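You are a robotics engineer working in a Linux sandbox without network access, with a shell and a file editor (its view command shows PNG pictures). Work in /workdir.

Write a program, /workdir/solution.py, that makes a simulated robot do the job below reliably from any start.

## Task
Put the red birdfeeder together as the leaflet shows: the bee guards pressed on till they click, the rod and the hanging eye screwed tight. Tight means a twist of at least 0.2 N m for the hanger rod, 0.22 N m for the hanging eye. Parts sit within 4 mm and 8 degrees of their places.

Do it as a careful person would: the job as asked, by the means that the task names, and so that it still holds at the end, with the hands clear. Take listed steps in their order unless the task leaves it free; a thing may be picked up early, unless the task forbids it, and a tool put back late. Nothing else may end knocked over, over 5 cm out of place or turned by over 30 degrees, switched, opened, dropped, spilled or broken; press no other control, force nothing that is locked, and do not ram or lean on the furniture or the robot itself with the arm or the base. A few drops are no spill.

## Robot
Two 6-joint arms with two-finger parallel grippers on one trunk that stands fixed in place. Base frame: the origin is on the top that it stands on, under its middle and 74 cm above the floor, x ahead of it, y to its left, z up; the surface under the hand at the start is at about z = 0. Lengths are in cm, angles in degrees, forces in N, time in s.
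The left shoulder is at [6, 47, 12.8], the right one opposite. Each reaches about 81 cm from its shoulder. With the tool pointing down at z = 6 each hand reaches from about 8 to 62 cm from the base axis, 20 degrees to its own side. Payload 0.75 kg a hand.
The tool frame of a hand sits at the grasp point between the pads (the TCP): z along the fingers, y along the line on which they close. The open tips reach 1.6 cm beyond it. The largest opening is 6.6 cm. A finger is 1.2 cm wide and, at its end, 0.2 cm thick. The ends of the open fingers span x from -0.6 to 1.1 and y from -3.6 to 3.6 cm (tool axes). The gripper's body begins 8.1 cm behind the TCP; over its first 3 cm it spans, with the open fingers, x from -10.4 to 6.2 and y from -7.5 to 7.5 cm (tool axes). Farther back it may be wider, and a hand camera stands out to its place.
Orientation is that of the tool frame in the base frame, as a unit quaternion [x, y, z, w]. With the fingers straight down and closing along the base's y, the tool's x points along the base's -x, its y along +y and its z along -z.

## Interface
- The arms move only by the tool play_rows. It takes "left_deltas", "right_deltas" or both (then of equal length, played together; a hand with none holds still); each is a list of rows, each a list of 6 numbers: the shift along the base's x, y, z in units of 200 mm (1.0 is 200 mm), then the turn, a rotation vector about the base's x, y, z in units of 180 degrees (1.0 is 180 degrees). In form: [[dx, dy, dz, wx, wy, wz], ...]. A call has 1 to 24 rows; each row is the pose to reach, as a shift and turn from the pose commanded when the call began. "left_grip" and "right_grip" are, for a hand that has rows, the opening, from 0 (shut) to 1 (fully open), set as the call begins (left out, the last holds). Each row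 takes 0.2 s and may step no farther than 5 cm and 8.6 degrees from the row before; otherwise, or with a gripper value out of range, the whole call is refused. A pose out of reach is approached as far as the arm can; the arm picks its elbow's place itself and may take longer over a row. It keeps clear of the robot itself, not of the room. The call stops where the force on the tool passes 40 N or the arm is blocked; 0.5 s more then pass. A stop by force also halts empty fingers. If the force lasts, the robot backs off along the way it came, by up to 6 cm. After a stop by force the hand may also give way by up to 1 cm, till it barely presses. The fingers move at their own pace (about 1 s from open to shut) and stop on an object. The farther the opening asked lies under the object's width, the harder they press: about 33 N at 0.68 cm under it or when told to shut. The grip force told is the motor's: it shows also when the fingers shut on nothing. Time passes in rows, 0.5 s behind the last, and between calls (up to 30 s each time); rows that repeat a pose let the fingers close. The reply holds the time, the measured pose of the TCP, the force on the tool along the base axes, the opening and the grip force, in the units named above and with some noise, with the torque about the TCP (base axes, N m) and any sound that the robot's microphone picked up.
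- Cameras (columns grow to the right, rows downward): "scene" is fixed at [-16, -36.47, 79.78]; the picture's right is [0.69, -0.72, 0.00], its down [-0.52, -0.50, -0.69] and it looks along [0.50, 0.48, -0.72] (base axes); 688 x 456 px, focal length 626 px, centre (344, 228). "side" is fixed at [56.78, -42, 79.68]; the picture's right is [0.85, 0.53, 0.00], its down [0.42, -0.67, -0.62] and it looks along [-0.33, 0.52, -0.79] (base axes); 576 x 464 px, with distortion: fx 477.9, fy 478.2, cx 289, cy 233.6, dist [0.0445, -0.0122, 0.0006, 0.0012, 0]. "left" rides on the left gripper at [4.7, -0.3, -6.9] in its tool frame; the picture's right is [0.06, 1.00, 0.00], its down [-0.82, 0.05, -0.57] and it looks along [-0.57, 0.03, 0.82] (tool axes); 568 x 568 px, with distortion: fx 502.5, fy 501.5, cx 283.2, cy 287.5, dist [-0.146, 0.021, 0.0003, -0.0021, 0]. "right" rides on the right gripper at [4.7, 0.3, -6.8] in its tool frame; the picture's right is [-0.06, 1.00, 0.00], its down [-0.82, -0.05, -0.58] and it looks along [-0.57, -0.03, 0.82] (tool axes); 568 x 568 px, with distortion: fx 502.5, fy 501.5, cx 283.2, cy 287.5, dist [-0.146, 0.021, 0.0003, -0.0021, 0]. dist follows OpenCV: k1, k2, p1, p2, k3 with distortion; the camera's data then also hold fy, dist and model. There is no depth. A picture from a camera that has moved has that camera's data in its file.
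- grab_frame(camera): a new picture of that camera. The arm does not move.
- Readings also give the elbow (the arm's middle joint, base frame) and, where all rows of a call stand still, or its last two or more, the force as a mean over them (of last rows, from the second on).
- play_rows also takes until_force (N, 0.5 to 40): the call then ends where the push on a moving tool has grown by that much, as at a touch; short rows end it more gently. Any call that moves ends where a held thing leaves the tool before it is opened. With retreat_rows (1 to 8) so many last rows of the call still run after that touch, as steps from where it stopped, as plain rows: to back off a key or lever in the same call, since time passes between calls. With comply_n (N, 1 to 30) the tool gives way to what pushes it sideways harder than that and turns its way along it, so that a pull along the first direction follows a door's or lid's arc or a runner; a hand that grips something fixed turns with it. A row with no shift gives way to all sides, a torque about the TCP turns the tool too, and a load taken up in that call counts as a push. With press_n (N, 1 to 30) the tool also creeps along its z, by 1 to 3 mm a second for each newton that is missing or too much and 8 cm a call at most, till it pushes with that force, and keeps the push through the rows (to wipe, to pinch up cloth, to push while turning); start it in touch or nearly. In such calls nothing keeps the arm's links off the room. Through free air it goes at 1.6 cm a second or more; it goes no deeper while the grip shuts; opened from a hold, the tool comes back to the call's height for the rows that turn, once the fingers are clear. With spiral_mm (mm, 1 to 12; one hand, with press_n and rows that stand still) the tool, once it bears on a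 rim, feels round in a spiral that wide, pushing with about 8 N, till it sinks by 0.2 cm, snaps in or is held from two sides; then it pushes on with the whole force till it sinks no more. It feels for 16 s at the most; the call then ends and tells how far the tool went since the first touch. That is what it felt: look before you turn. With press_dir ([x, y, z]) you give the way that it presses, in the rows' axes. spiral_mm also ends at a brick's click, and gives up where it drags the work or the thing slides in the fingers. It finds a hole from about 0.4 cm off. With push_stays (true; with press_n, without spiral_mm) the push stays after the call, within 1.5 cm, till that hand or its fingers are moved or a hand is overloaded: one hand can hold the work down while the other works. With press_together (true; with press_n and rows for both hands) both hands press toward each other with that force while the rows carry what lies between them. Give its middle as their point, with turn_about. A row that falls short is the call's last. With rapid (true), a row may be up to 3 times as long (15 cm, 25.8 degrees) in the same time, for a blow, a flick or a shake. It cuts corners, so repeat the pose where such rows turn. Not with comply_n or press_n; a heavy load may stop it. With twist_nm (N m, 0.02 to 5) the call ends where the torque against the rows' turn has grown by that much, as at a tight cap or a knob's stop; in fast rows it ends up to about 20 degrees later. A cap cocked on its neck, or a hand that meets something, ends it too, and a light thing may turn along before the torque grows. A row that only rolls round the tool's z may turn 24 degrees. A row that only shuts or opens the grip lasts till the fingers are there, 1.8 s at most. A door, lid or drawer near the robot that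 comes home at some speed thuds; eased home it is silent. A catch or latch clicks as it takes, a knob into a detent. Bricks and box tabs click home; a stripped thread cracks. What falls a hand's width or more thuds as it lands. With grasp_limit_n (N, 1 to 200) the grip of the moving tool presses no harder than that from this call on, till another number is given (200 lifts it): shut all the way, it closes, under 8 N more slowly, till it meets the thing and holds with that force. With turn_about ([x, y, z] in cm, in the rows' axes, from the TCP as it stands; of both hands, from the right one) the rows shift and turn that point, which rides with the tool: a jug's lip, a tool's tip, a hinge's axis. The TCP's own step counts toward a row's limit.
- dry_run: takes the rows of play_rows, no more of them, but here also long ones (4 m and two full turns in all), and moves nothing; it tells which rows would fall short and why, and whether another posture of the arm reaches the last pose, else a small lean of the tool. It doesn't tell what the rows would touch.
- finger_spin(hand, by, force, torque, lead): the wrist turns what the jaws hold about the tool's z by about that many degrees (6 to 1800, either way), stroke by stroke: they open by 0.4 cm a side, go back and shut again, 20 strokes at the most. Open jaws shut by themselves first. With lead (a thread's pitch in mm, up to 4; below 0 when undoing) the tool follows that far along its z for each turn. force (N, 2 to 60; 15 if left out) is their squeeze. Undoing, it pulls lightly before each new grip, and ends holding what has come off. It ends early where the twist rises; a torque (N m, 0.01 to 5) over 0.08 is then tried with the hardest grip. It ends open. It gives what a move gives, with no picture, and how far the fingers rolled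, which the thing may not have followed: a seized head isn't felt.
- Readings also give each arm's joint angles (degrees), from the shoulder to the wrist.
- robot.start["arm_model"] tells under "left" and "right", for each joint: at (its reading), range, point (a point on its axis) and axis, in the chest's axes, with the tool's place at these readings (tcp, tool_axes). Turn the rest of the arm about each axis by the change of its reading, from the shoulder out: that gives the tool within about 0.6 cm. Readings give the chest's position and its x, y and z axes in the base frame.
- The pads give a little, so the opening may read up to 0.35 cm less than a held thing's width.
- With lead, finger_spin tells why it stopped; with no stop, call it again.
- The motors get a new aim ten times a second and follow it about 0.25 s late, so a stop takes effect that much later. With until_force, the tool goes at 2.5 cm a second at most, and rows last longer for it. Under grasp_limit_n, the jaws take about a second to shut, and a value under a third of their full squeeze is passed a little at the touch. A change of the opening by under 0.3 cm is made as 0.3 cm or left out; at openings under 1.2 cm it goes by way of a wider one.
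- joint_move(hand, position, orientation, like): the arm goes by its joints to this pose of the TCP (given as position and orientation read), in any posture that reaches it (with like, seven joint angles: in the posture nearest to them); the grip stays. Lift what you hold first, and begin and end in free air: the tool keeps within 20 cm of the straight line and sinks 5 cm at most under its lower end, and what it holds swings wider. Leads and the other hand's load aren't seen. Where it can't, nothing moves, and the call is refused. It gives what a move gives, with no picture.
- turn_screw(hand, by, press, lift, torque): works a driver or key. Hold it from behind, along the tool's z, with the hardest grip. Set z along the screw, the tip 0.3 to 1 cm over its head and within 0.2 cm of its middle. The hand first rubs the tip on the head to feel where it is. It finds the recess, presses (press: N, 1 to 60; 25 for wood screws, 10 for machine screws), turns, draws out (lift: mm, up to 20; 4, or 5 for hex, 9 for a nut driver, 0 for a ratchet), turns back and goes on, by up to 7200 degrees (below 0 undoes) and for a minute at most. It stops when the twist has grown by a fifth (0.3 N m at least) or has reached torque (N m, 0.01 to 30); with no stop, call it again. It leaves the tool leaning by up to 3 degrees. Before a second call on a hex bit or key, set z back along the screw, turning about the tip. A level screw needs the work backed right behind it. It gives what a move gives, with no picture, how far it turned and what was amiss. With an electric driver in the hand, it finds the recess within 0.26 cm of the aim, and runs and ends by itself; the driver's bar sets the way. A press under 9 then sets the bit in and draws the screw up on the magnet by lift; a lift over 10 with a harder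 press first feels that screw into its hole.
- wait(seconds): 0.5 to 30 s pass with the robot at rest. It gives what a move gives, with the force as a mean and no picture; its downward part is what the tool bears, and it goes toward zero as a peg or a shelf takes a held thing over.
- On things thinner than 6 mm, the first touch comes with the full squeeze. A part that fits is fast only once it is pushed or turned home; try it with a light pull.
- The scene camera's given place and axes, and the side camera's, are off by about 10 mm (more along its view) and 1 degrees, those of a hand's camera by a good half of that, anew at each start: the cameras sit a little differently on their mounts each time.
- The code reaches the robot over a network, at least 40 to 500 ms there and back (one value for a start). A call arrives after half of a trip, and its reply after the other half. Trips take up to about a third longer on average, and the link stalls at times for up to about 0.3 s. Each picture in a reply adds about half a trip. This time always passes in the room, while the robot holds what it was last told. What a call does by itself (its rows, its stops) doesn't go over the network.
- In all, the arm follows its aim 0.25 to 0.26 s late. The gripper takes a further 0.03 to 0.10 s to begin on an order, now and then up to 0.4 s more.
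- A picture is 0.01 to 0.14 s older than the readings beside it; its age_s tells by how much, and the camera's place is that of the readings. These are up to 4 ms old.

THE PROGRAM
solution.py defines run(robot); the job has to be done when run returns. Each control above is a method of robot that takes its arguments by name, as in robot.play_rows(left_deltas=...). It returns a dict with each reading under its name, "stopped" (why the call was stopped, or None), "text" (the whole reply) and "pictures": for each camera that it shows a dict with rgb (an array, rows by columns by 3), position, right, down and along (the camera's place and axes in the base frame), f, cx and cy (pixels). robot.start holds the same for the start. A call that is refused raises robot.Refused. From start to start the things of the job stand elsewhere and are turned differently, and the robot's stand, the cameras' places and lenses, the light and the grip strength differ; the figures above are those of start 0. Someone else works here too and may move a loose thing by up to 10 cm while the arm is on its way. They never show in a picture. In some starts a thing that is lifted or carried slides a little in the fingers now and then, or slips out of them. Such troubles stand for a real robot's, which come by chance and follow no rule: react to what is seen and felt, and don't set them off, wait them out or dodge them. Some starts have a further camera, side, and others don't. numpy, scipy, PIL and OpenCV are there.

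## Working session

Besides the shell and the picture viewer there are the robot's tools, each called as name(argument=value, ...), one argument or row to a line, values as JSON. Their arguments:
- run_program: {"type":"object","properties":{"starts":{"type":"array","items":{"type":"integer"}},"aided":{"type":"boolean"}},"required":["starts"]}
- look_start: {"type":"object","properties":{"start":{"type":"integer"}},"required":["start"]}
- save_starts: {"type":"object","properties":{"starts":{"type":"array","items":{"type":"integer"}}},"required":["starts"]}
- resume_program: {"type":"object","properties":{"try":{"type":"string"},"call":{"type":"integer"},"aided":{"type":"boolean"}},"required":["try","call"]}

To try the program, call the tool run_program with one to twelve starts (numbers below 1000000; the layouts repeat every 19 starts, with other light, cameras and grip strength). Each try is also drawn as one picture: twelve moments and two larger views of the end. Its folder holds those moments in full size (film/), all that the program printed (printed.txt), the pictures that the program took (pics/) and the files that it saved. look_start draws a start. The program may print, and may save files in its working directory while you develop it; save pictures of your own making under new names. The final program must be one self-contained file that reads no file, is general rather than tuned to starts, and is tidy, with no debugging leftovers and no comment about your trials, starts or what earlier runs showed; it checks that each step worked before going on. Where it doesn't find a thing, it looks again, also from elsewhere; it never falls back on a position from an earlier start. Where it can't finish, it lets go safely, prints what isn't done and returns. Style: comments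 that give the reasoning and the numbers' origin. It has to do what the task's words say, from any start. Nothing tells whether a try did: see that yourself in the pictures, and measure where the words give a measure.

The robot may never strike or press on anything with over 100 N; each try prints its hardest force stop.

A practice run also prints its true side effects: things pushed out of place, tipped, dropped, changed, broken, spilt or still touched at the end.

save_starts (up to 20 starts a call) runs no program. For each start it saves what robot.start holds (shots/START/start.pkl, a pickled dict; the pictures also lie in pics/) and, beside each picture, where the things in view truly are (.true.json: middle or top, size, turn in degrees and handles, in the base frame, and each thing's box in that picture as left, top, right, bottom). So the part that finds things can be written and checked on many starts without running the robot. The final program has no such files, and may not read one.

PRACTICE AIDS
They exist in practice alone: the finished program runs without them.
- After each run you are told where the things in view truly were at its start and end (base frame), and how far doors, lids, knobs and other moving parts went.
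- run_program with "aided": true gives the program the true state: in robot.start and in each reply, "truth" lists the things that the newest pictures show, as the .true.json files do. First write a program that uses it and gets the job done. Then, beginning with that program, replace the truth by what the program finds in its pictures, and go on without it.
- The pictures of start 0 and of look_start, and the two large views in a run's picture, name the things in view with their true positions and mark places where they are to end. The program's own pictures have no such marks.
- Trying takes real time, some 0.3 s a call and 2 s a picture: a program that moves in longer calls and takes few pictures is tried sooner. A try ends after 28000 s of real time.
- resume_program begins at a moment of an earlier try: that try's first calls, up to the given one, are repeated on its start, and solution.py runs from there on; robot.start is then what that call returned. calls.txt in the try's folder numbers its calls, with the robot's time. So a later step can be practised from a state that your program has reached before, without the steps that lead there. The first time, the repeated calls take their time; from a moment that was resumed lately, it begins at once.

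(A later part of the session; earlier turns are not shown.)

```bash
cd /workdir && cat src/10_head.py src/20_arm.py
```

```text
from dataclasses import dataclass, replace

import cv2
import numpy as np
from scipy.spatial.transform import Rotation

UP = np.array([0.0, 0.0, 1.0])


class Trouble(Exception):
    """A step that didn't work and that the caller may try again."""


def unit(v):
    return v / np.linalg.norm(v, axis=-1, keepdims=True)


def turn(vector):
    """Rotation matrix of a rotation vector in degrees."""
    return cv2.Rodrigues(np.radians(np.asarray(vector, float)))[0]


def turn_of(matrix):
    """Rotation vector in degrees of a rotation matrix."""
    return Rotation.from_matrix(matrix).as_rotvec(degrees=True)


def heading(degrees):
    return np.array([np.cos(np.radians(degrees)), np.sin(np.radians(degrees)), 0.0])


def bearing(v):
    return float(np.degrees(np.arctan2(v[1], v[0])))


def wrap(degrees, period=360.0):
    return (degrees + period / 2) % period - period / 2


def ramp(value, low, high):
    return np.clip((value - low) / (high - low), 0, 1)


def at_height(p, z):
    return np.array([p[0], p[1], z], float)


def apart(a, b):
    """Distance as seen from above."""
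    return float(np.hypot(a[0] - b[0], a[1] - b[1]))


def least(costs):
    """The index of the lowest cost."""
    return np.unravel_index(np.argmin(costs), np.shape(costs))


def tool_axes(yaw, lean=0.0):
    """Fingers down and the camera looking toward yaw; lean swings the tips that way."""
    return turn([0, 0, yaw]) @ turn([0, 180 - lean, 0])


# ------------------------------------------------------------------ the arms

MOVING = [0, 1, 3, 4, 5, 6]      # the third of the seven readings is no joint here
# Half the angle by which each joint trails its command through friction, in
# degrees, measured by moving to and fro in small steps.
SLACK = np.array([0.27, 0.52, 0.44, 0.12, 0.10, 0.20])
# The degrees by which a joint sags under the arm's weight, for each cm that a degree of it lifts the tool.
SAG = 1.15
# N m for each degree that a joint is commanded beyond its place, measured by pressing.
STIFFNESS = np.array([2.0, 4.3, 4.3, 1.3, 1.6, 1.3])
# The most that is asked between shoulder and wrist, in cm; the straight arm has 60.6.
STRETCH = 59.3
# What the readings don't know of an arm, and how large each error tends to be: the zero of the
# six joints and the tilt of its foot (degrees), the place of its foot (cm), and the place (cm)
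# and turn (degrees) of the camera on its mount.
LIKELY = np.array([1.5, 0.5, 0.5, 3, 1.5, 4] + [0.3] * 5 + [0.6] * 6)


def camera_of(picture):
    axes = np.c_[picture["right"], picture["down"], picture["along"]]
    return np.array(picture["position"], float), Rotation.from_matrix(axes).as_matrix()


class Arm:
    """One arm: its kinematics, the errors of its readings, and moves in true coordinates."""

    def __init__(self, robot, side):
        self.robot, self.side = robot, side
        model, start = robot.start["arm_model"][side], robot.start
        chest = np.array(start["chest position"])
        self.q0 = np.array(model["at"])[MOVING]
        self.limits = np.array(model["range"])[MOVING]
        self.points = np.array(model["point"])[MOVING] + chest
        self.axes = unit(np.array(model["axis"])[MOVING])
        self.tcp0 = np.array(model["tcp"]) + chest
        self.tool0 = Rotation.from_matrix(np.array(model["tool_axes"]).T).as_matrix()
        self.shoulder = self.points[1]
        self.clockwise = np.sign(self.axes[5] @ self.tool0[:, 2])       # the arms count in mirror image
        self.links = np.linalg.norm(np.diff(np.r_[self.points[[1, 2, 4]], [self.tcp0]], axis=0), axis=1)
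        self.errors = np.zeros(len(LIKELY))
        self.trail = np.zeros(6)        # where each joint's command lies within its slack
        self.sag = np.zeros(6)          # the share of each command that bears the arm's weight
        self.strain = np.zeros(6)       # and the share that makes the present push
        # The part in the hand, its foot in the tool frame, and tool axes with which it stands upright.
        self.load = self.held = self.upright = None
        self.clicks = 0
        self.take(start)
        self.command = self.q.copy()
        c, R = camera_of(start["pictures"][side])
        self.camera = (c - self.read_p) @ self.read_R, self.read_R.T @ R      # in the tool frame, as read

    def take(self, reply):
        """Keep the readings of a reply."""
        side = self.side
        self.read_p = np.array(reply[side + "_position"], float)
        self.read_R = Rotation.from_quat(reply[side + "_orientation"]).as_matrix()
        self.q = np.array(reply[side + "_joint angles"], float)[MOVING]
        self.width = reply[side + "_grip_width"]
        self.force = np.array(reply[side + "_ft_force"], float)
        self.torque = np.array(reply[side + "_ft_torque"], float)
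        self.clicks += any(word in reply["text"].partition("heard")[2] for word in ("snap", "click"))

    def chain(self, q):
        """Tool pose, and a point and the direction of each joint's axis, at angles q."""
        R, t, points, axes = np.eye(3), np.zeros(3), [], []
        for point, axis, angle in zip(self.points, self.axes, q - self.q0):
            points.append(R @ point + t)
            axes.append(R @ axis)
            step = turn(axis * angle)
            t, R = t + R @ (point - step @ point), R @ step
        return R @ self.tcp0 + t, R @ self.tool0, np.array(points), np.array(axes)

    def jacobian(self, q):
        """Tool shift (cm) and turn (degrees) per degree of each joint."""
        p, _, points, axes = self.chain(q)
        return np.vstack([np.radians(np.cross(axes, p - points)).T, axes.T])

    def solve(self, p, R, q):
        """True joint angles near q for a pose, or None where there are none."""
        q = np.array(q, float)
        for _ in range(40):
            p1, R1 = self.chain(q)[:2]
            miss = np.r_[p - p1, turn_of(R @ R1.T)]
            if np.abs(miss).max() < 1e-3:
                return q
            J = self.jacobian(q)
            step = np.linalg.solve(J.T @ J + 1e-5 * np.eye(6), J.T @ miss)
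            q += step * min(1.0, 25 / np.abs(step).max())
        return None

    def wrist(self, p, R):
        """From the shoulder to the wrist."""
        return p - self.links[2] * R[..., 2] - self.shoulder

    def awkward(self, p, R):
        """How hard the arm finds these poses, from 0 to about 1; infinite near a joint's limit."""
        wrist, along = self.wrist(p, R), R[..., 2]
        far, across = np.linalg.norm(wrist, axis=-1), unit(np.cross(UP, wrist))
        dip = np.arccos(np.minimum(far / self.links[:2].sum(), 1))[..., None]
        forearm = np.cos(dip) * unit(wrist) + np.sin(dip) * np.cross(across, unit(wrist))
        hinge = np.cross(forearm, along)
        bend = np.degrees(np.arccos(np.clip((forearm * along).sum(-1), -1, 1)))
        twist = np.degrees(np.arctan2((along * across).sum(-1), (hinge * across).sum(-1)))
        roll = np.degrees(np.arctan2((hinge * R[..., 0]).sum(-1), (hinge * R[..., 1]).sum(-1)))
        fine = (far > 16) & (far < STRETCH) & (bend > 25) & (bend < 118) & (abs(twist) < 110) & (abs(roll) < 155)
        return np.where(fine, (roll / 155) ** 2 + 0.5 * ramp(far, STRETCH - 5, STRETCH), np.inf)

    def within_reach(self, p, R):
        """The pose's place, drawn in toward the shoulder as far as the arm's length asks."""
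        wrist = self.wrist(p, R)
        most = np.sqrt((STRETCH + 0.5) ** 2 - wrist[2] ** 2)
        return p - at_height(wrist, 0) * max(1 - most / np.hypot(*wrist[:2]), 0)

    def corrected(self, joints, p, R, errors):
        """Where a pose that was read with the joints' axes at joints lies under these errors."""
        for point, axis, angle in zip(joints[0][::-1], joints[1][::-1], errors[5::-1]):
            step = turn(axis * angle)
            p, R = point + step @ (p - point), step @ R
        tilt = turn([errors[6], errors[7], 0])
        return self.shoulder + errors[8:11] + tilt @ (p - self.shoulder), tilt @ R

    def pose(self):
        return self.corrected(self.chain(self.q)[2:], self.read_p, self.read_R, self.errors)

    def reckon(self):
        """Make sure of the commanded pose. Rows are relative to it, and a stop moves it untold."""
        p0, R0 = self.chain(self.q)[:2]
        p1, R1 = self.chain(self.command)[:2]
        turned = Rotation.from_matrix(R1 @ R0.T @ self.read_R)
        try:
            self.take(self.robot.joint_move(
                hand=self.side, position=(self.read_p + p1 - p0).tolist(),
                orientation=turned.as_quat().tolist(), like=np.insert(self.q, 2, 0).tolist()))
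        except self.robot.Refused:
            pass

    def play(self, commands, opening=None, **options):
        """Command these joint angles in turn, in as few rows as the rows' limits allow."""
        if opening is not None:
            options[self.side + "_grip"] = float(np.clip(opening / 6.6, 0, 1))
        way = [self.command]
        for q in commands:
            (p0, R0), (p1, R1) = self.chain(way[-1])[:2], self.chain(q)[:2]
            if np.allclose(q[:5], way[-1][:5]):
                size = abs(q[5] - way[-1][5]) / 23.5
            else:
                size = max(np.linalg.norm(p1 - p0) / 4.7, np.linalg.norm(turn_of(R1 @ R0.T)) / 8.3)
            way += list(np.linspace(way[-1], q, int(size) + 2)[1:])
        for first in range(0, len(way) - 1, 24):
            part, lag = np.array(way[first:first + 25]), self.command - self.q
            (p0, R0), *poses = [self.chain(q)[:2] for q in part]
            rows = [np.r_[(p - p0) / 20, turn_of(R @ R0.T) / 180].tolist() for p, R in poses]
            reply = self.robot.play_rows(**{self.side + "_deltas": rows}, **options)
            self.take(reply)
            self.command = part[-1]
            if "out of reach" in reply["text"]:
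                # A row that falls short ends the call, and the command stays where the arm could get to.
                self.command, reply["stopped"] = self.q + lag, "out of reach"
            elif reply["stopped"] and "until_force" in options:
                # The command stays on the way, as far along as the tool got.
                fine = np.concatenate([np.linspace(a, b, 30) for a, b in zip(part, part[1:])])
                self.command = fine[np.linalg.norm(fine - self.q - lag, axis=1).argmin()]
            elif reply["stopped"]:
                # Any other stop makes the measured pose the commanded one, which ends any push.
                self.command, self.strain, self.trail = self.q.copy(), np.zeros(6), np.zeros(6)
            if reply["stopped"]:
                break
        return reply

    def go(self, goals, opening=None, **options):
        """Take the joints through these readings, adding the slack wherever one turns back.

        Close by, the sag stays what it is now; farther off, it is better told from the levers.
        """
        q, trail, commands = self.q, self.trail, []
        sag = self.command - self.strain - self.q - trail * SLACK
        for goal in goals:
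            trail = np.clip(trail + (goal - q) / 0.04, -1, 1)
            self.sag = sag + (SAG * self.jacobian(goal)[2] - sag) * ramp(abs(goal - self.q)[:3].max(), 10, 20)
            commands.append(goal + self.sag + trail * SLACK)
            q = goal
        self.trail, self.strain = trail, np.zeros(6)
        return self.play(commands, opening, **options)

    def roll(self, p, R):
        """The tool's yaw against the arm's own direction, which is what the last joint has to give."""
        return wrap(bearing(-R[:, 0]) - bearing(p - self.shoulder))

    def line(self, start, goal, step=4.2):
        """Poses on the straight line to goal, turning the way round that the wrist allows."""
        (p0, R0), (p1, R1) = start, goal
        roll = self.roll(p1, R1) - self.roll(p0, R0)
        spin = (wrap(roll) if abs(roll) > 345 else roll) + wrap(bearing(p1 - self.shoulder) - bearing(p0 - self.shoulder))
        swing = turn_of(turn([0, 0, -spin]) @ R1 @ R0.T)
        n = int(max(np.linalg.norm(p1 - p0) / step, np.hypot(spin, np.linalg.norm(swing)) / 7.5)) + 1
        return [(p0 + (p1 - p0) * s, turn([0, 0, spin * s]) @ turn(swing * s) @ R0)
                for s in np.arange(1, n + 1) / n]

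    def follow(self, path, opening=None, **options):
        """Take the true tool through a list of poses."""
        q = here = self.solve(*self.pose(), self.q + self.errors[:6])
        goals = []
        for p, R in path:
            q = self.solve(p, R, q)
            if q is None or (q - self.errors[:6] < self.limits[:, 0]).any() or (q - self.errors[:6] > self.limits[:, 1]).any():
                raise Trouble("a pose is out of reach")
            goals.append(self.q + q - here)
        return self.go(goals, opening, **options)

    def move(self, p, R=None, step=4.2, opening=None, **options):
        here = self.pose()
        goal = np.asarray(p, float), here[1] if R is None else R
        return self.follow(self.line(here, goal, step), opening, **options)

    def spot(self, point):
        p, R = self.pose()
        return p + R @ point

    def arc(self, spot):
        """The way a point of the tool goes for each cm that the shoulder lets it sink."""
        _, _, points, axes = self.chain(self.q + self.errors[:6])
        way = np.cross(axes[1], spot - points[1])
        return -way / way[2]

    def wrist_step(self, spot, shift):
        """The turn of the two wrist joints that shifts a spot of the tool so far across."""
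        _, _, points, axes = self.chain(self.q + self.errors[:6])
        lever = np.radians(np.cross(axes[3:5], spot - points[3:5]))[:, :2].T
        return np.r_[0, 0, 0, np.linalg.solve(lever, shift[:2]), 0]

    def aim(self, target, point, within):
        """Set a point of the tool where sinking will bring it to target.

        Only the wrist moves: its joints stick least, and 3 mm at the tips are under a degree for them.
        """
        for _ in range(4):
            spot = self.spot(point)
            miss = target - spot - self.arc((spot + target) / 2) * (spot[2] - target[2])
            if np.linalg.norm(miss) < within:
                break
            change = np.clip(0.8 * self.wrist_step(spot, miss), -2, 2)
            self.go([self.q + np.where(abs(change) < 0.06, 0, change)])

    def wiggle(self, target, point):
        """Work a point that bears on a rim round target, so that it drops in. Twisting to and fro
        uses up the friction, which would otherwise drag the light feeder along."""
        spot, commands = self.spot(point), []
        for k in range(1, 17):
            change = self.wrist_step(spot, target - spot + 0.35 * min(k / 8, (16 - k) / 2, 1) * heading(55 * k))
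            change[5] = 7 * np.sin(k * np.pi / 2)
            commands.append(self.command + change)
        self.play(commands)

    def nod(self, height, opening=None):
        """Raise or lower the tool by the shoulder alone: one sliding joint gives a clean arc, three give a zigzag."""
        change, n = np.eye(6)[1] * height / self.jacobian(self.q)[2, 1], int(abs(height) / 0.5) + 1
        self.go([self.q + change * k / n for k in range(1, n + 1)], opening)

    def sink(self, point, z):
        """Take a point of the tool to the height z, or down onto what it meets; gives how far above z it ends.

        The soft arm presses with 9 N for each cm too far, so 1.6 cm at a time need no stop on force.
        """
        for _ in range(3 + int(abs(self.spot(point)[2] - z) / 1.6)):
            depth = min(self.spot(point)[2] - z, 1.6)
            self.nod(-depth)
            if abs(self.spot(point)[2] - z) < 0.27 or self.force[2] > 7 and depth > 0:        # friction reads as up to 3 N
                break
        return self.spot(point)[2] - z

    def above(self, target, point, R, height):
        """The pose from which a point of the tool sinks by height onto target, and ends with the axes R."""
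        p = target - R @ point
        raised = turn(unit(np.cross(self.wrist(p, R), UP)) * np.degrees(height / apart(target, self.shoulder)))
        return self.shoulder + raised @ (p - self.shoulder), raised @ R

    def approach(self, target, point, R, within, opening=None):
        """Bring a point of the tool 0.5 cm over target, ready to sink. A move alone may land that much too low."""
        self.move(*self.above(target, point, R, 1.1), step=2.0, opening=opening)
        self.sink(point, target[2] + 0.5)
        self.aim(target, point, within)

    def push(self, force, rows=3, **options):
        """Bear with this force on what the tool rests on, by commanding the soft joints beyond it.

        At rest on something, friction fades from the joints, so their slack is let out too.
        """
        strain = np.degrees(self.jacobian(self.q)[:3]).T @ force / 100 / STIFFNESS
        goal = self.command + strain - self.strain - self.trail * SLACK
        self.strain, self.trail = strain, np.zeros(6)
        return self.play(list(np.linspace(self.command, goal, rows + 1)[1:]) + [goal] * 2, **options)

    def bear(self, force):
        """Push, and make good once or twice what the reading shows to be missing along the push."""
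        asked = np.array(force, float)
        for _ in range(3):
            reply = self.push(asked)
            missing = (force + self.force) @ unit(asked)
            if reply["stopped"] or abs(missing) < 2.5:
                break
            asked += missing * unit(asked)
        return reply

    def ease(self):
        """Stop pushing, where the tool has got to."""
        self.strain, self.trail = np.zeros(6), np.zeros(6)
        self.play(np.linspace(self.command, self.q + self.sag, 3)[1:])

    def spin(self, degrees, step=23.0, **options):
        """Turn the last joint alone, clockwise; any push stays."""
        goal = self.command.copy()
        goal[5] += degrees * self.clockwise
        return self.play(np.linspace(self.command, goal, int(abs(degrees) / step) + 2)[1:], **options)

    def spin_left(self):
        """How far the last joint can still turn clockwise, short of its limit of 175 degrees."""
        return 165 - self.q[5] * self.clockwise

    def grip(self, opening, **options):
        return self.play([self.command], opening, **options)

    def look(self):
        return Shot(self, self.robot.grab_frame(camera=self.side)["pictures"][self.side])
```

```bash
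cd /workdir && cat src/30_shot.py src/40_find.py src/50_calibrate.py
```

```text
# --------------------------------------------------------------- the pictures

class Shot:
    """A picture from a hand's camera, placed with the arm's present calibration."""

    def __init__(self, arm, picture):
        self.arm = arm
        self.focal = np.array([picture["f"], picture.get("fy", picture["f"])])
        self.middle = np.array([picture["cx"], picture["cy"]], float)
        self.dist = np.array(picture.get("dist", np.zeros(5)), float)
        self.read_c, self.read_R = camera_of(picture)
        # An arm creeps a little after its move, so the picture holds the freshest reading of the tool.
        arm.read_R = self.read_R @ arm.camera[1].T
        arm.read_p = self.read_c - arm.read_R @ arm.camera[0]
        self.read_tool = arm.read_p, arm.read_R
        self.joints = arm.chain(arm.q)[2:]
        # The table is grey and fills most of the view: dividing by its colour takes out
        # the camera's brightness and cast, and leaves the table at about 1.
        rgb = picture["rgb"].astype(np.float32)
        some = rgb[::4, ::4].reshape(-1, 3)
        grey = some[(some.min(1) > 0.7 * some.max(1)) & (some.max(1) > 80)]
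        self.rgb = rgb / (np.median(grey, 0) if len(grey) > 200 else np.float32(150))
        self.tints = {}
        self.place()

    def tint(self, colour):
        if colour not in self.tints:
            self.tints[colour] = tint(self.rgb, colour)
        return self.tints[colour]

    def posed(self, errors):
        """The camera's place and axes under the given errors of its arm."""
        return self.arm.corrected(self.joints, self.read_c + self.read_R @ errors[11:14],
                                  self.read_R @ turn(errors[14:]), errors)

    def place(self):
        self.c, self.R = self.posed(self.arm.errors)
        self.tool = self.arm.corrected(self.joints, *self.read_tool, self.arm.errors)

    def project(self, points):
        """Pixels of points of the base frame; far outside the picture where there are none."""
        X = (np.asarray(points, float) - self.c) @ self.R
        depth = np.maximum(X[..., 2], 0.1)
        x, y = X[..., 0] / depth, X[..., 1] / depth
        k1, k2, p1, p2, k3 = self.dist
        r = np.minimum(x * x + y * y, 1.3)      # beyond this the lens formula folds back
        gain = 1 + r * (k1 + r * (k2 + r * k3))
        bent = np.stack([x * gain + 2 * p1 * x * y + p2 * (r + 2 * x * x),
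                         y * gain + p1 * (r + 2 * y * y) + 2 * p2 * x * y], -1)
        return np.where((r < 1.3)[..., None], bent * self.focal + self.middle, -999.0)

    def rays(self, pixels):
        """Lines of sight in the camera's own axes, with a depth of 1."""
        K = np.array([[self.focal[0], 0, self.middle[0]], [0, self.focal[1], self.middle[1]], [0, 0, 1]])
        flat = cv2.undistortPointsIter(np.array(pixels, float).reshape(-1, 1, 2), K, self.dist,
                                       None, None, (3, 30, 1e-9)).reshape(-1, 2)
        return np.c_[flat, np.ones(len(flat))]

    def on_level(self, pixels, z):
        sight = self.rays(pixels) @ self.R.T
        return self.c + sight * (z - self.c[2]) / np.minimum(sight[:, 2:], -0.05)

    def read(self, pixels, image=None):
        pixels = np.asarray(pixels, np.float32)
        return cv2.remap(self.rgb if image is None else image, pixels[..., 0], pixels[..., 1],
                         cv2.INTER_LINEAR, borderMode=cv2.BORDER_CONSTANT, borderValue=0)

    def from_above(self, low, high, z, step, image=None):
        """The level z as a map: rows run along x and columns along y."""
        x, y = np.meshgrid(np.arange(low[0], high[0], step), np.arange(low[1], high[1], step), indexing="ij")
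        return self.read(self.project(np.stack([x, y, np.full_like(x, z)], -1)), image)


# ------------------------------------------------------------- finding things

def circle(r, z, n=32):
    angles = np.arange(n) * 2 * np.pi / n
    return np.c_[r * np.cos(angles), r * np.sin(angles), np.full(n, z)]


def drum(r, low, high):
    return np.r_[circle(r, low), circle(r, high)]


def hoop(r, thickness, n=24):
    """A level ring of round wire about the origin, in convex pieces."""
    cuts = [np.array([(r + x) * spoke + y * UP for x, y, _ in circle(thickness / 2, 0, 8)])
            for spoke in circle(1, 0, n)]
    return [np.r_[cuts[k - 1], cuts[k]] for k in range(n)]


def tint(rgb, name):
    """How much each pixel looks like the named colour, from 0 to 1."""
    r, g, b = rgb[..., 0], rgb[..., 1], rgb[..., 2]
    if name == "red":
        return ramp((r - np.maximum(g, b)) / (r + 0.1), 0.15, 0.5)
    if name == "yellow":        # guards and brass
        return ramp((g - b) / (g + 0.1), 0.12, 0.45) * ramp(r / (g + 0.01), 0.8, 0.95) * ramp(g / (r + 0.01), 0.35, 0.5)
    if name == "green":
        return ramp((g - np.maximum(r, b)) / (g + 0.1), 0.05, 0.3)
    if name == "white":
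        return ramp(rgb.min(-1), 0.5, 0.75) * ramp(rgb.min(-1) / (rgb.max(-1) + 0.01), 0.6, 0.75)
    if name == "black":
        # On a logarithmic scale it stands out as well in the hand's own shadow as in the light.
        return ramp(np.log(rgb.max(-1) + 0.02), -0.1, -1.3) * ramp(np.ptp(rgb, axis=-1) / (rgb.max(-1) + 0.1), 0.45, 0.25)
    return 1 - (r + g) / 2      # "dim", and not clipped, so that a hole's edge stays where it is


def islands(image):
    """An image without the patches that run out of it, as the black fingers and arms do."""
    labels = cv2.connectedComponents((image > 0.5).astype(np.uint8))[1]
    edge = np.r_[labels[0], labels[-1], labels[:, 0], labels[:, -1]]
    return image * ~np.isin(labels, np.r_[0, edge])


def summit(three):
    """Where the parabola through three neighbours peaks."""
    return float(np.clip((three[2] - three[0]) / max(4 * three[1] - 2 * three[0] - 2 * three[2], 1e-9), -1, 1))


def match(shot, image, shape, place, reach, band=0.15, nested=False):
    """Slide the outline of a shape (convex pieces about place) over an image, by reach at most.

    Gives the place where the image steps most across the outline, and that step. Only a
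    narrow band along the outline counts, so a finger that hides a piece of it does no harm.
    Of nested pieces, each is a step further in than the one before.
    """
    shape = [piece for piece in shape if shot.project(place + piece).min() > -900]
    if not shape:
        return place, 0.0
    points, cuts = np.concatenate(shape), np.cumsum([len(piece) for piece in shape])[:-1]
    middle = points.mean(0)
    for _ in range(2):
        corners = shot.project(place + points)
        if corners.min() < -900:
            return place, 0.0
        scale = shot.focal[0] / ((place + middle - shot.c) @ shot.R[:, 2])
        blur, play = max(band * scale, 1.3), int(reach * scale) + 2
        low = np.floor(corners.min(0) - 2.5 * blur)
        size = (np.ceil(corners.max(0) + 2.5 * blur) - low + 1).astype(int)
        fine = np.zeros(size[::-1] * 3, np.uint8)
        for k, piece in enumerate(np.split(np.rint(((corners - low) * 3 + 1) * 16).astype(np.int32), cuts), 1):
            cv2.fillConvexPoly(fine, cv2.convexHull(piece), 255 * k / len(shape) if nested else 255, cv2.LINE_8, 4)
        mask = cv2.resize(fine, tuple(size), interpolation=cv2.INTER_AREA).astype(np.float32) / 255
        kernel = cv2.GaussianBlur(mask, (0, 0), blur / 3) - cv2.GaussianBlur(mask, (0, 0), blur)
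        window = cv2.getRectSubPix(image, tuple(size + 2 * play), tuple(low + (size - 1) / 2))
        steps = cv2.matchTemplate(window, kernel / (kernel * mask).sum(), cv2.TM_CCORR)
        row, column = np.array(np.unravel_index(steps[1:-1, 1:-1].argmax(), (2 * play - 1,) * 2)) + 1
        shift = np.array([column + summit(steps[row, column - 1:column + 2]),
                          row + summit(steps[row - 1:row + 2, column])]) - play
        place = shot.on_level(shot.project(place + middle) + shift, place[2] + middle[2])[0] - middle
        reach = min(reach, band)
    return place, float(steps[row, column])


# The stretch of table that the two arms can work on, and the cell size of maps of it.
LOW, HIGH, CELL = np.array([-4.0, -56.0]), np.array([68.0, 64.0]), 0.25


@dataclass(eq=False)
class Kind:
    """A kind of part. Heights count from its foot."""
    name: str
    colour: str
    probe: tuple            # points that have its colour, and the share of them that has to show it
    body: tuple = None      # its outline in convex pieces, and the least step of colour across that
    hole: tuple = None      # its bore's radius and height, and the radius of the plain rim
    close: list = None      # the nested outlines to go by between the fingers
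    mark: tuple = None      # what gives it away from afar: a colour, inner and outer radius, height
    radius: float = 0.0
    height: float = 0.0
    grip: tuple = (0, 0)    # where it is gripped: how far along its yaw, and how high
    pad: tuple = (0.3, 0, 1.2)      # the point of the tool that goes there: the pads' middle, near the tips
    width: float = 0.0      # the opening that is then read
    wider: float = 2.2      # and how much more the fingers open to pass
    round: bool = True

    @property
    def opening(self):
        return min(self.width + self.wider, 6.6)

    def shows(self, shot, place, yaw=0.0):
        points, share = self.probe
        pixels = shot.project(place + points @ turn([0, 0, yaw]).T)
        return shot.read(pixels[None], shot.tint(self.colour)).mean() / share

    def find(self, shot):
        """All parts of this kind that a picture shows on the table."""
        colour, inner, outer, z = self.mark
        n = int((outer + 0.7) / CELL)
        far = np.hypot(*np.mgrid[-n:n + 1, -n:n + 1]) * CELL
        mark = (far >= inner) & (far <= outer)
        around = ~mark & (far >= inner - 0.7) & (far <= outer + 0.7)
        image, enough = (islands(shot.tint(colour)), 0.25) if colour == "black" else (shot.tint(colour), 0.15)
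        votes = cv2.filter2D(shot.from_above(LOW, HIGH, z, CELL, image), -1, mark / mark.sum() - around / around.sum())
        peaks = np.argwhere((votes > enough) & (votes >= cv2.dilate(votes, np.ones((2 * n + 1,) * 2))))
        parts = []
        for guess in np.c_[LOW + peaks * CELL, np.zeros(len(peaks))]:
            # Seen flatter than 35 degrees, things hide their own holes and lie too far off to measure.
            if apart(guess, shot.c) < 1.43 * shot.c[2] and self.shows(shot, guess) > 0.6:
                part = self.measure(shot, guess, 0.7 if self.round else 2.0)
                if part and all(apart(part.place, other.place) > 1 for other in parts):
                    parts.append(part)
        return parts

    def outline(self, shot, place, reach, yaw, close=False):
        """Fit the outline; where the part isn't round, in finer and finer turns about yaw."""
        sweeps = [[0]] if self.round else [range(0, 360, 20)] * (yaw is None) + [(-14, -7, 0, 7, 14), (-3, 0, 3)]
        shape, yaw = self.close if close else self.body[0], yaw or 0.0
        for sweep in sweeps:
            fits = [(*match(shot, shot.tint(self.colour), [piece @ turn([0, 0, yaw + by]).T for piece in shape],
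                            place, reach, nested=close), yaw + by) for by in sweep]
            place, step, yaw = max(fits, key=lambda fit: fit[1])
            reach = 0.4
        return place, step, yaw

    def measure(self, shot, guess, reach, yaw=None, held=False):
        """The part whose foot lies within about reach of guess, or None.

        The fingers hide much of a held part's outline and shade it, and its hole shows
        whatever lies below, so less is asked of it.
        """
        place, fit, strict = np.array(guess, float), 1.0, 0.4 if held else 1.0
        if held and self.hole and not self.close:
            r, z, rim = self.hole
            own = np.median(shot.read(shot.project(place + circle(rim, z))[None])[0], 0)
            unlike = ramp(np.abs(shot.rgb - own).max(-1) / own.max(), 0.05, 0.25)
            place, step = match(shot, unlike, [circle(r, z)], place, reach, band=0.06)
            DBG.append((self.name, 'held', step))
            return Part(self, place) if step > 0.2 else None
        if self.body:
            place, fit, yaw = self.outline(shot, place, reach, yaw, held and bool(self.close))
            DBG.append((self.name, 'body', fit))
            if fit < strict * self.body[1]:
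                return None
            reach = 0.25
        if self.hole and not held:
            r, z, rim = self.hole
            place, step = match(shot, shot.tint("dim"), [circle(r, z)], place, reach, band=min(0.12, r * 0.6))
            around = shot.project(place + circle(rim, z))[None]
            light, finger = 1 - shot.read(around, shot.tint("dim")), shot.read(around, shot.tint("black")).mean() > 0.5
            DBG.append((self.name, 'hole', step / max(np.median(light), 0.01), light.min() / max(np.median(light), 0.01)))
            if step < 0.33 * np.median(light) or light.min() < 0.7 * np.median(light) or finger:
                return None
        DBG.append((self.name, 'probe', self.shows(shot, place, yaw or 0.0)))
        return Part(self, place, yaw or 0.0, fit) if self.shows(shot, place, yaw or 0.0) > strict else None

DBG = []

@dataclass(eq=False)
class Part:
    kind: Kind
    place: np.ndarray       # the middle of its foot
    yaw: float = 0.0
    fit: float = 1.0        # the step of colour across its outline
    sightings: int = 1      # none where it has gone missing


# The parts' sizes were measured in close-ups of the hand cameras.
DISH = Kind("dish", "red", (circle(9.55, 1.8), 0.3), body=([piece + 1.8 * UP for piece in hoop(9.55, 0.7)], 0.25),
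            mark=("red", 9.25, 9.85, 1.8), radius=10.0, height=6.9, grip=(0, 3.8), width=1.15)
COVER = Kind("cover", "red", (np.r_[circle(2.5, 1.2), circle(4, 1.2)], 0.5), hole=(0.66, 2.9, 1.1),
             mark=("dim", 0, 0.66, 2.9), radius=7.45, height=2.9, grip=(0, 2.1), width=2.9)
FLOWER = Kind("flower", "white", (circle(0.9, 0.95), 0.9), hole=(0.44, 0.85, 0.75),
              mark=("dim", 0, 0.44, 0.85), radius=1.75, height=1.3, grip=(0, 0.8), width=3.25)
GUARD_BODY = [np.r_[drum(0.73, 0, 1.4), circle(0.5, 1.73)]]
GUARD = Kind("bee guard", "yellow", (circle(0.4, 1.73), 0.35), hole=(0.18, 1.73, 0.38), body=(GUARD_BODY, 0.6), close=GUARD_BODY,
             mark=("yellow", 0, 0.8, 0.9), radius=0.75, height=1.73, grip=(0, 1.2), width=1.35)
# The rod's knurled base mirrors what is around it, the face on top of that doesn't.
ROD = Kind("rod", "yellow", (np.r_[circle(1, 2.2, 8), circle(0.6, 7.2, 8)], 0.6), close=[drum(1.3, 0, 2.08), circle(1.32, 2.08)],
           body=([drum(1.3, 0, 2.2), drum(0.4, 2.2, 6.8), drum(0.9, 6.8, 7.2), drum(0.3, 7.2, 11.0)], 0.4),
           mark=("yellow", 0, 1.4, 1.1), radius=1.35, height=11.0, grip=(0, 3.4), width=0.72, wider=3.9)
# It is carried by its shaft, so low that the collar clears the fingers, but only the knurl takes the twist. The tips just get there, with the
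# rod's top 0.4 cm short of the palm. What is screwed has to lie on the wrist's axis.
KNURL = replace(ROD, grip=(0, 2.1), pad=(0, 0, 1.2), width=2.55, wider=2.2)
MOAT = Kind("moat", "green", (circle(2.1, 2.4), 0.6), hole=(0.36, 2.6, 0.58),
            body=([np.r_[circle(2.2, 0), circle(2.45, 2.4)]], 0.3),
            mark=("green", 0, 2.5, 1.3), radius=2.5, height=2.6, grip=(0, 1.8), width=4.85)
# The eye is a barrel with a ring on top. Its yaw is the way that the ring spans, or points as it lies.
EYE_BODY = [drum(1.28, 0, 1.9)] + [piece @ turn([90, 0, 0]) + 3.4 * UP for piece in hoop(1.37, 0.6, 16)]
EYE = Kind("eye", "black", (circle(0.8, 1.9), 0.55), body=(EYE_BODY, 0.42), mark=("black", 0, 1.4, 1.0),
           radius=1.7, height=5.1, grip=(0, 0.9), pad=(0, 0, 1.2), width=2.45, round=False)
LYING_EYE = Kind("eye", "black", (circle(0.7, 1.25) - [0.8, 0, 0], 0.4),
                 body=([(piece - 2.55 * UP)[:, [2, 0, 1]] + 1.25 * UP for piece in EYE_BODY], 0.35),
                 mark=("black", 0, 1.6, 1.25), radius=2.7, height=2.6, grip=(0.85, 1.25), pad=(0.35, 0, 0.7),
                 width=3.2, round=False)

# What the parts go onto. Their heights count from the table.
POST = Kind("post", "yellow", (circle(0.1, 6.55), 0.3), body=([drum(0.6, 2.35, 5.35), drum(0.3, 5.35, 6.85)], 0.3), height=6.85)
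STUD = Kind("stud", "yellow", POST.probe, body=([circle(0.6, 5.35), drum(0.3, 5.35, 6.85)], 0.3), height=6.85)
PEG = Kind("peg", "red", (circle(0.3, 5.55), 1e-3), hole=(0.16, 5.55, 0.27), height=5.55)
ROD_TOP = Kind("rod's top", "yellow", (circle(0.1, 16), 0.3), body=([drum(0.9, 12.3, 12.7), drum(0.3, 12.7, 16.5)], 0.3), height=16.5)
ROD_TIP = Kind("rod's tip", "yellow", ROD_TOP.probe, body=([drum(0.3, 15.3, 16.5)], 0.3), height=16.5)
# ------------------------------------------------------------ self-calibration

# The inner corners of the open fingertips on the camera's side, in the tool frame.
CORNERS = np.array([[0.82, -3.33, 1.6], [0.82, 3.33, 1.6]])


def fingertips(shots):
    """Lines of sight to the two corners. The fingers are what stays dark in the pictures of a hand."""
    light = np.sort([shot.rgb.mean(-1) for shot in shots], 0)[-2]
    dark = cv2.resize(light, None, fx=3, fy=3, interpolation=cv2.INTER_LINEAR) < 0.7
    labels = cv2.connectedComponents(dark.astype(np.uint8))[1]
    corners = []
    for inward, edge in ((1, labels[:, 15]), (-1, labels[:, -15])):
        rows, columns = np.nonzero(labels == np.bincount(edge[edge > 0], minlength=1).argmax())
        best = (inward * columns - rows).argmax()
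        corners.append((np.array([columns[best], rows[best]]) - 1) / 3)
    return shots[0].rays(corners)


def settle(misfit, x, rounds=3):
    """Least squares for unknowns of size about 1, in which pairs that fit badly lose their weight."""
    for _ in range(rounds):
        r = misfit(x).ravel()
        J = np.array([(misfit(x + 1e-3 * e).ravel() - r) / 1e-3 for e in np.eye(len(x))]).T
        step = np.zeros(len(x))
        for _ in range(10):
            weight = np.repeat(1 / (1 + ((r + J @ step).reshape(-1, 2) ** 2).sum(1) / 4), 2)
            step = -np.linalg.solve(J.T * weight @ J + np.eye(len(x)), J.T * weight @ r + x)
        x = x + step
    return x


def calibrate(arms, shots, gates):
    """Find the errors of both arms under which all pictures agree.

    A part's height is known, so each sighting gives a place. Sightings of one kind that lie
    within a gate of each other are taken for the same part, and the gate narrows step by step.
    The fingertips tie each camera to its tool. Gives, for each arm, how many of its sightings
    are borne out by another picture.
    """
    kinds = [DISH, COVER, FLOWER, GUARD, MOAT]
    levels = np.array([kind.hole[1] if kind.hole else kind.mark[3] for kind in kinds])
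    found = [(i, k, *((part.place + levels[k] * UP - shot.c) @ shot.R))
             for i, shot in enumerate(shots) for k, kind in enumerate(kinds) for part in kind.find(shot)]
    if not found:
        return np.zeros(len(arms), int)
    found = np.array(found)
    picture, kind, sight = found[:, 0].astype(int), found[:, 1].astype(int), found[:, 2:]
    owner = np.array([arms.index(shot.arm) for shot in shots])
    tips = [fingertips([shot for shot in shots if shot.arm is arm]) for arm in arms]
    # A pixel covers more of the table the farther off it is; the dish's thin ring is the least sure.
    doubt = (sight[:, 2] / 30) ** 1.5 * np.where(kind == 0, 2.5, 1)

    def places(x):
        errors = x.reshape(len(arms), -1) * LIKELY
        c, R = map(np.array, zip(*[shot.posed(errors[a]) for shot, a in zip(shots, owner)]))
        way = np.einsum("nij,nj->ni", R[picture], sight)
        return (c[picture] + way * ((levels[kind] - c[picture, 2]) / way[:, 2])[:, None])[:, :2]

    def gaps(x):
        at = places(x)
        same = (kind[:, None] == kind) & (picture[:, None] != picture)
        return np.where(same, np.linalg.norm(at[:, None] - at, axis=2), np.inf)

    def misfit(x):
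        at = places(x)
        misses = [(at[a] - at[b]) / np.hypot(doubt[a], doubt[b])[:, None] / (gate / 7)]
        for arm, seen, errors in zip(arms, tips, x.reshape(len(arms), -1) * LIKELY):
            corners = ((CORNERS - arm.camera[0]) @ arm.camera[1] - errors[11:14]) @ turn(errors[14:])
            misses.append((corners / corners[:, 2:] - seen)[:, :2] * 10 / (gate / 10))
        return np.concatenate(misses)

    x = np.concatenate([arm.errors / LIKELY for arm in arms])
    for gate in gates:
        a, b = np.nonzero(np.triu(gaps(x) < gate))
        x = settle(misfit, x, 2)
    for arm, errors in zip(arms, x.reshape(len(arms), -1) * LIKELY):
        arm.errors = errors
    for shot in shots:
        shot.place()
    return np.bincount(owner[picture[gaps(x).min(1) < 0.15]], minlength=len(arms))
```

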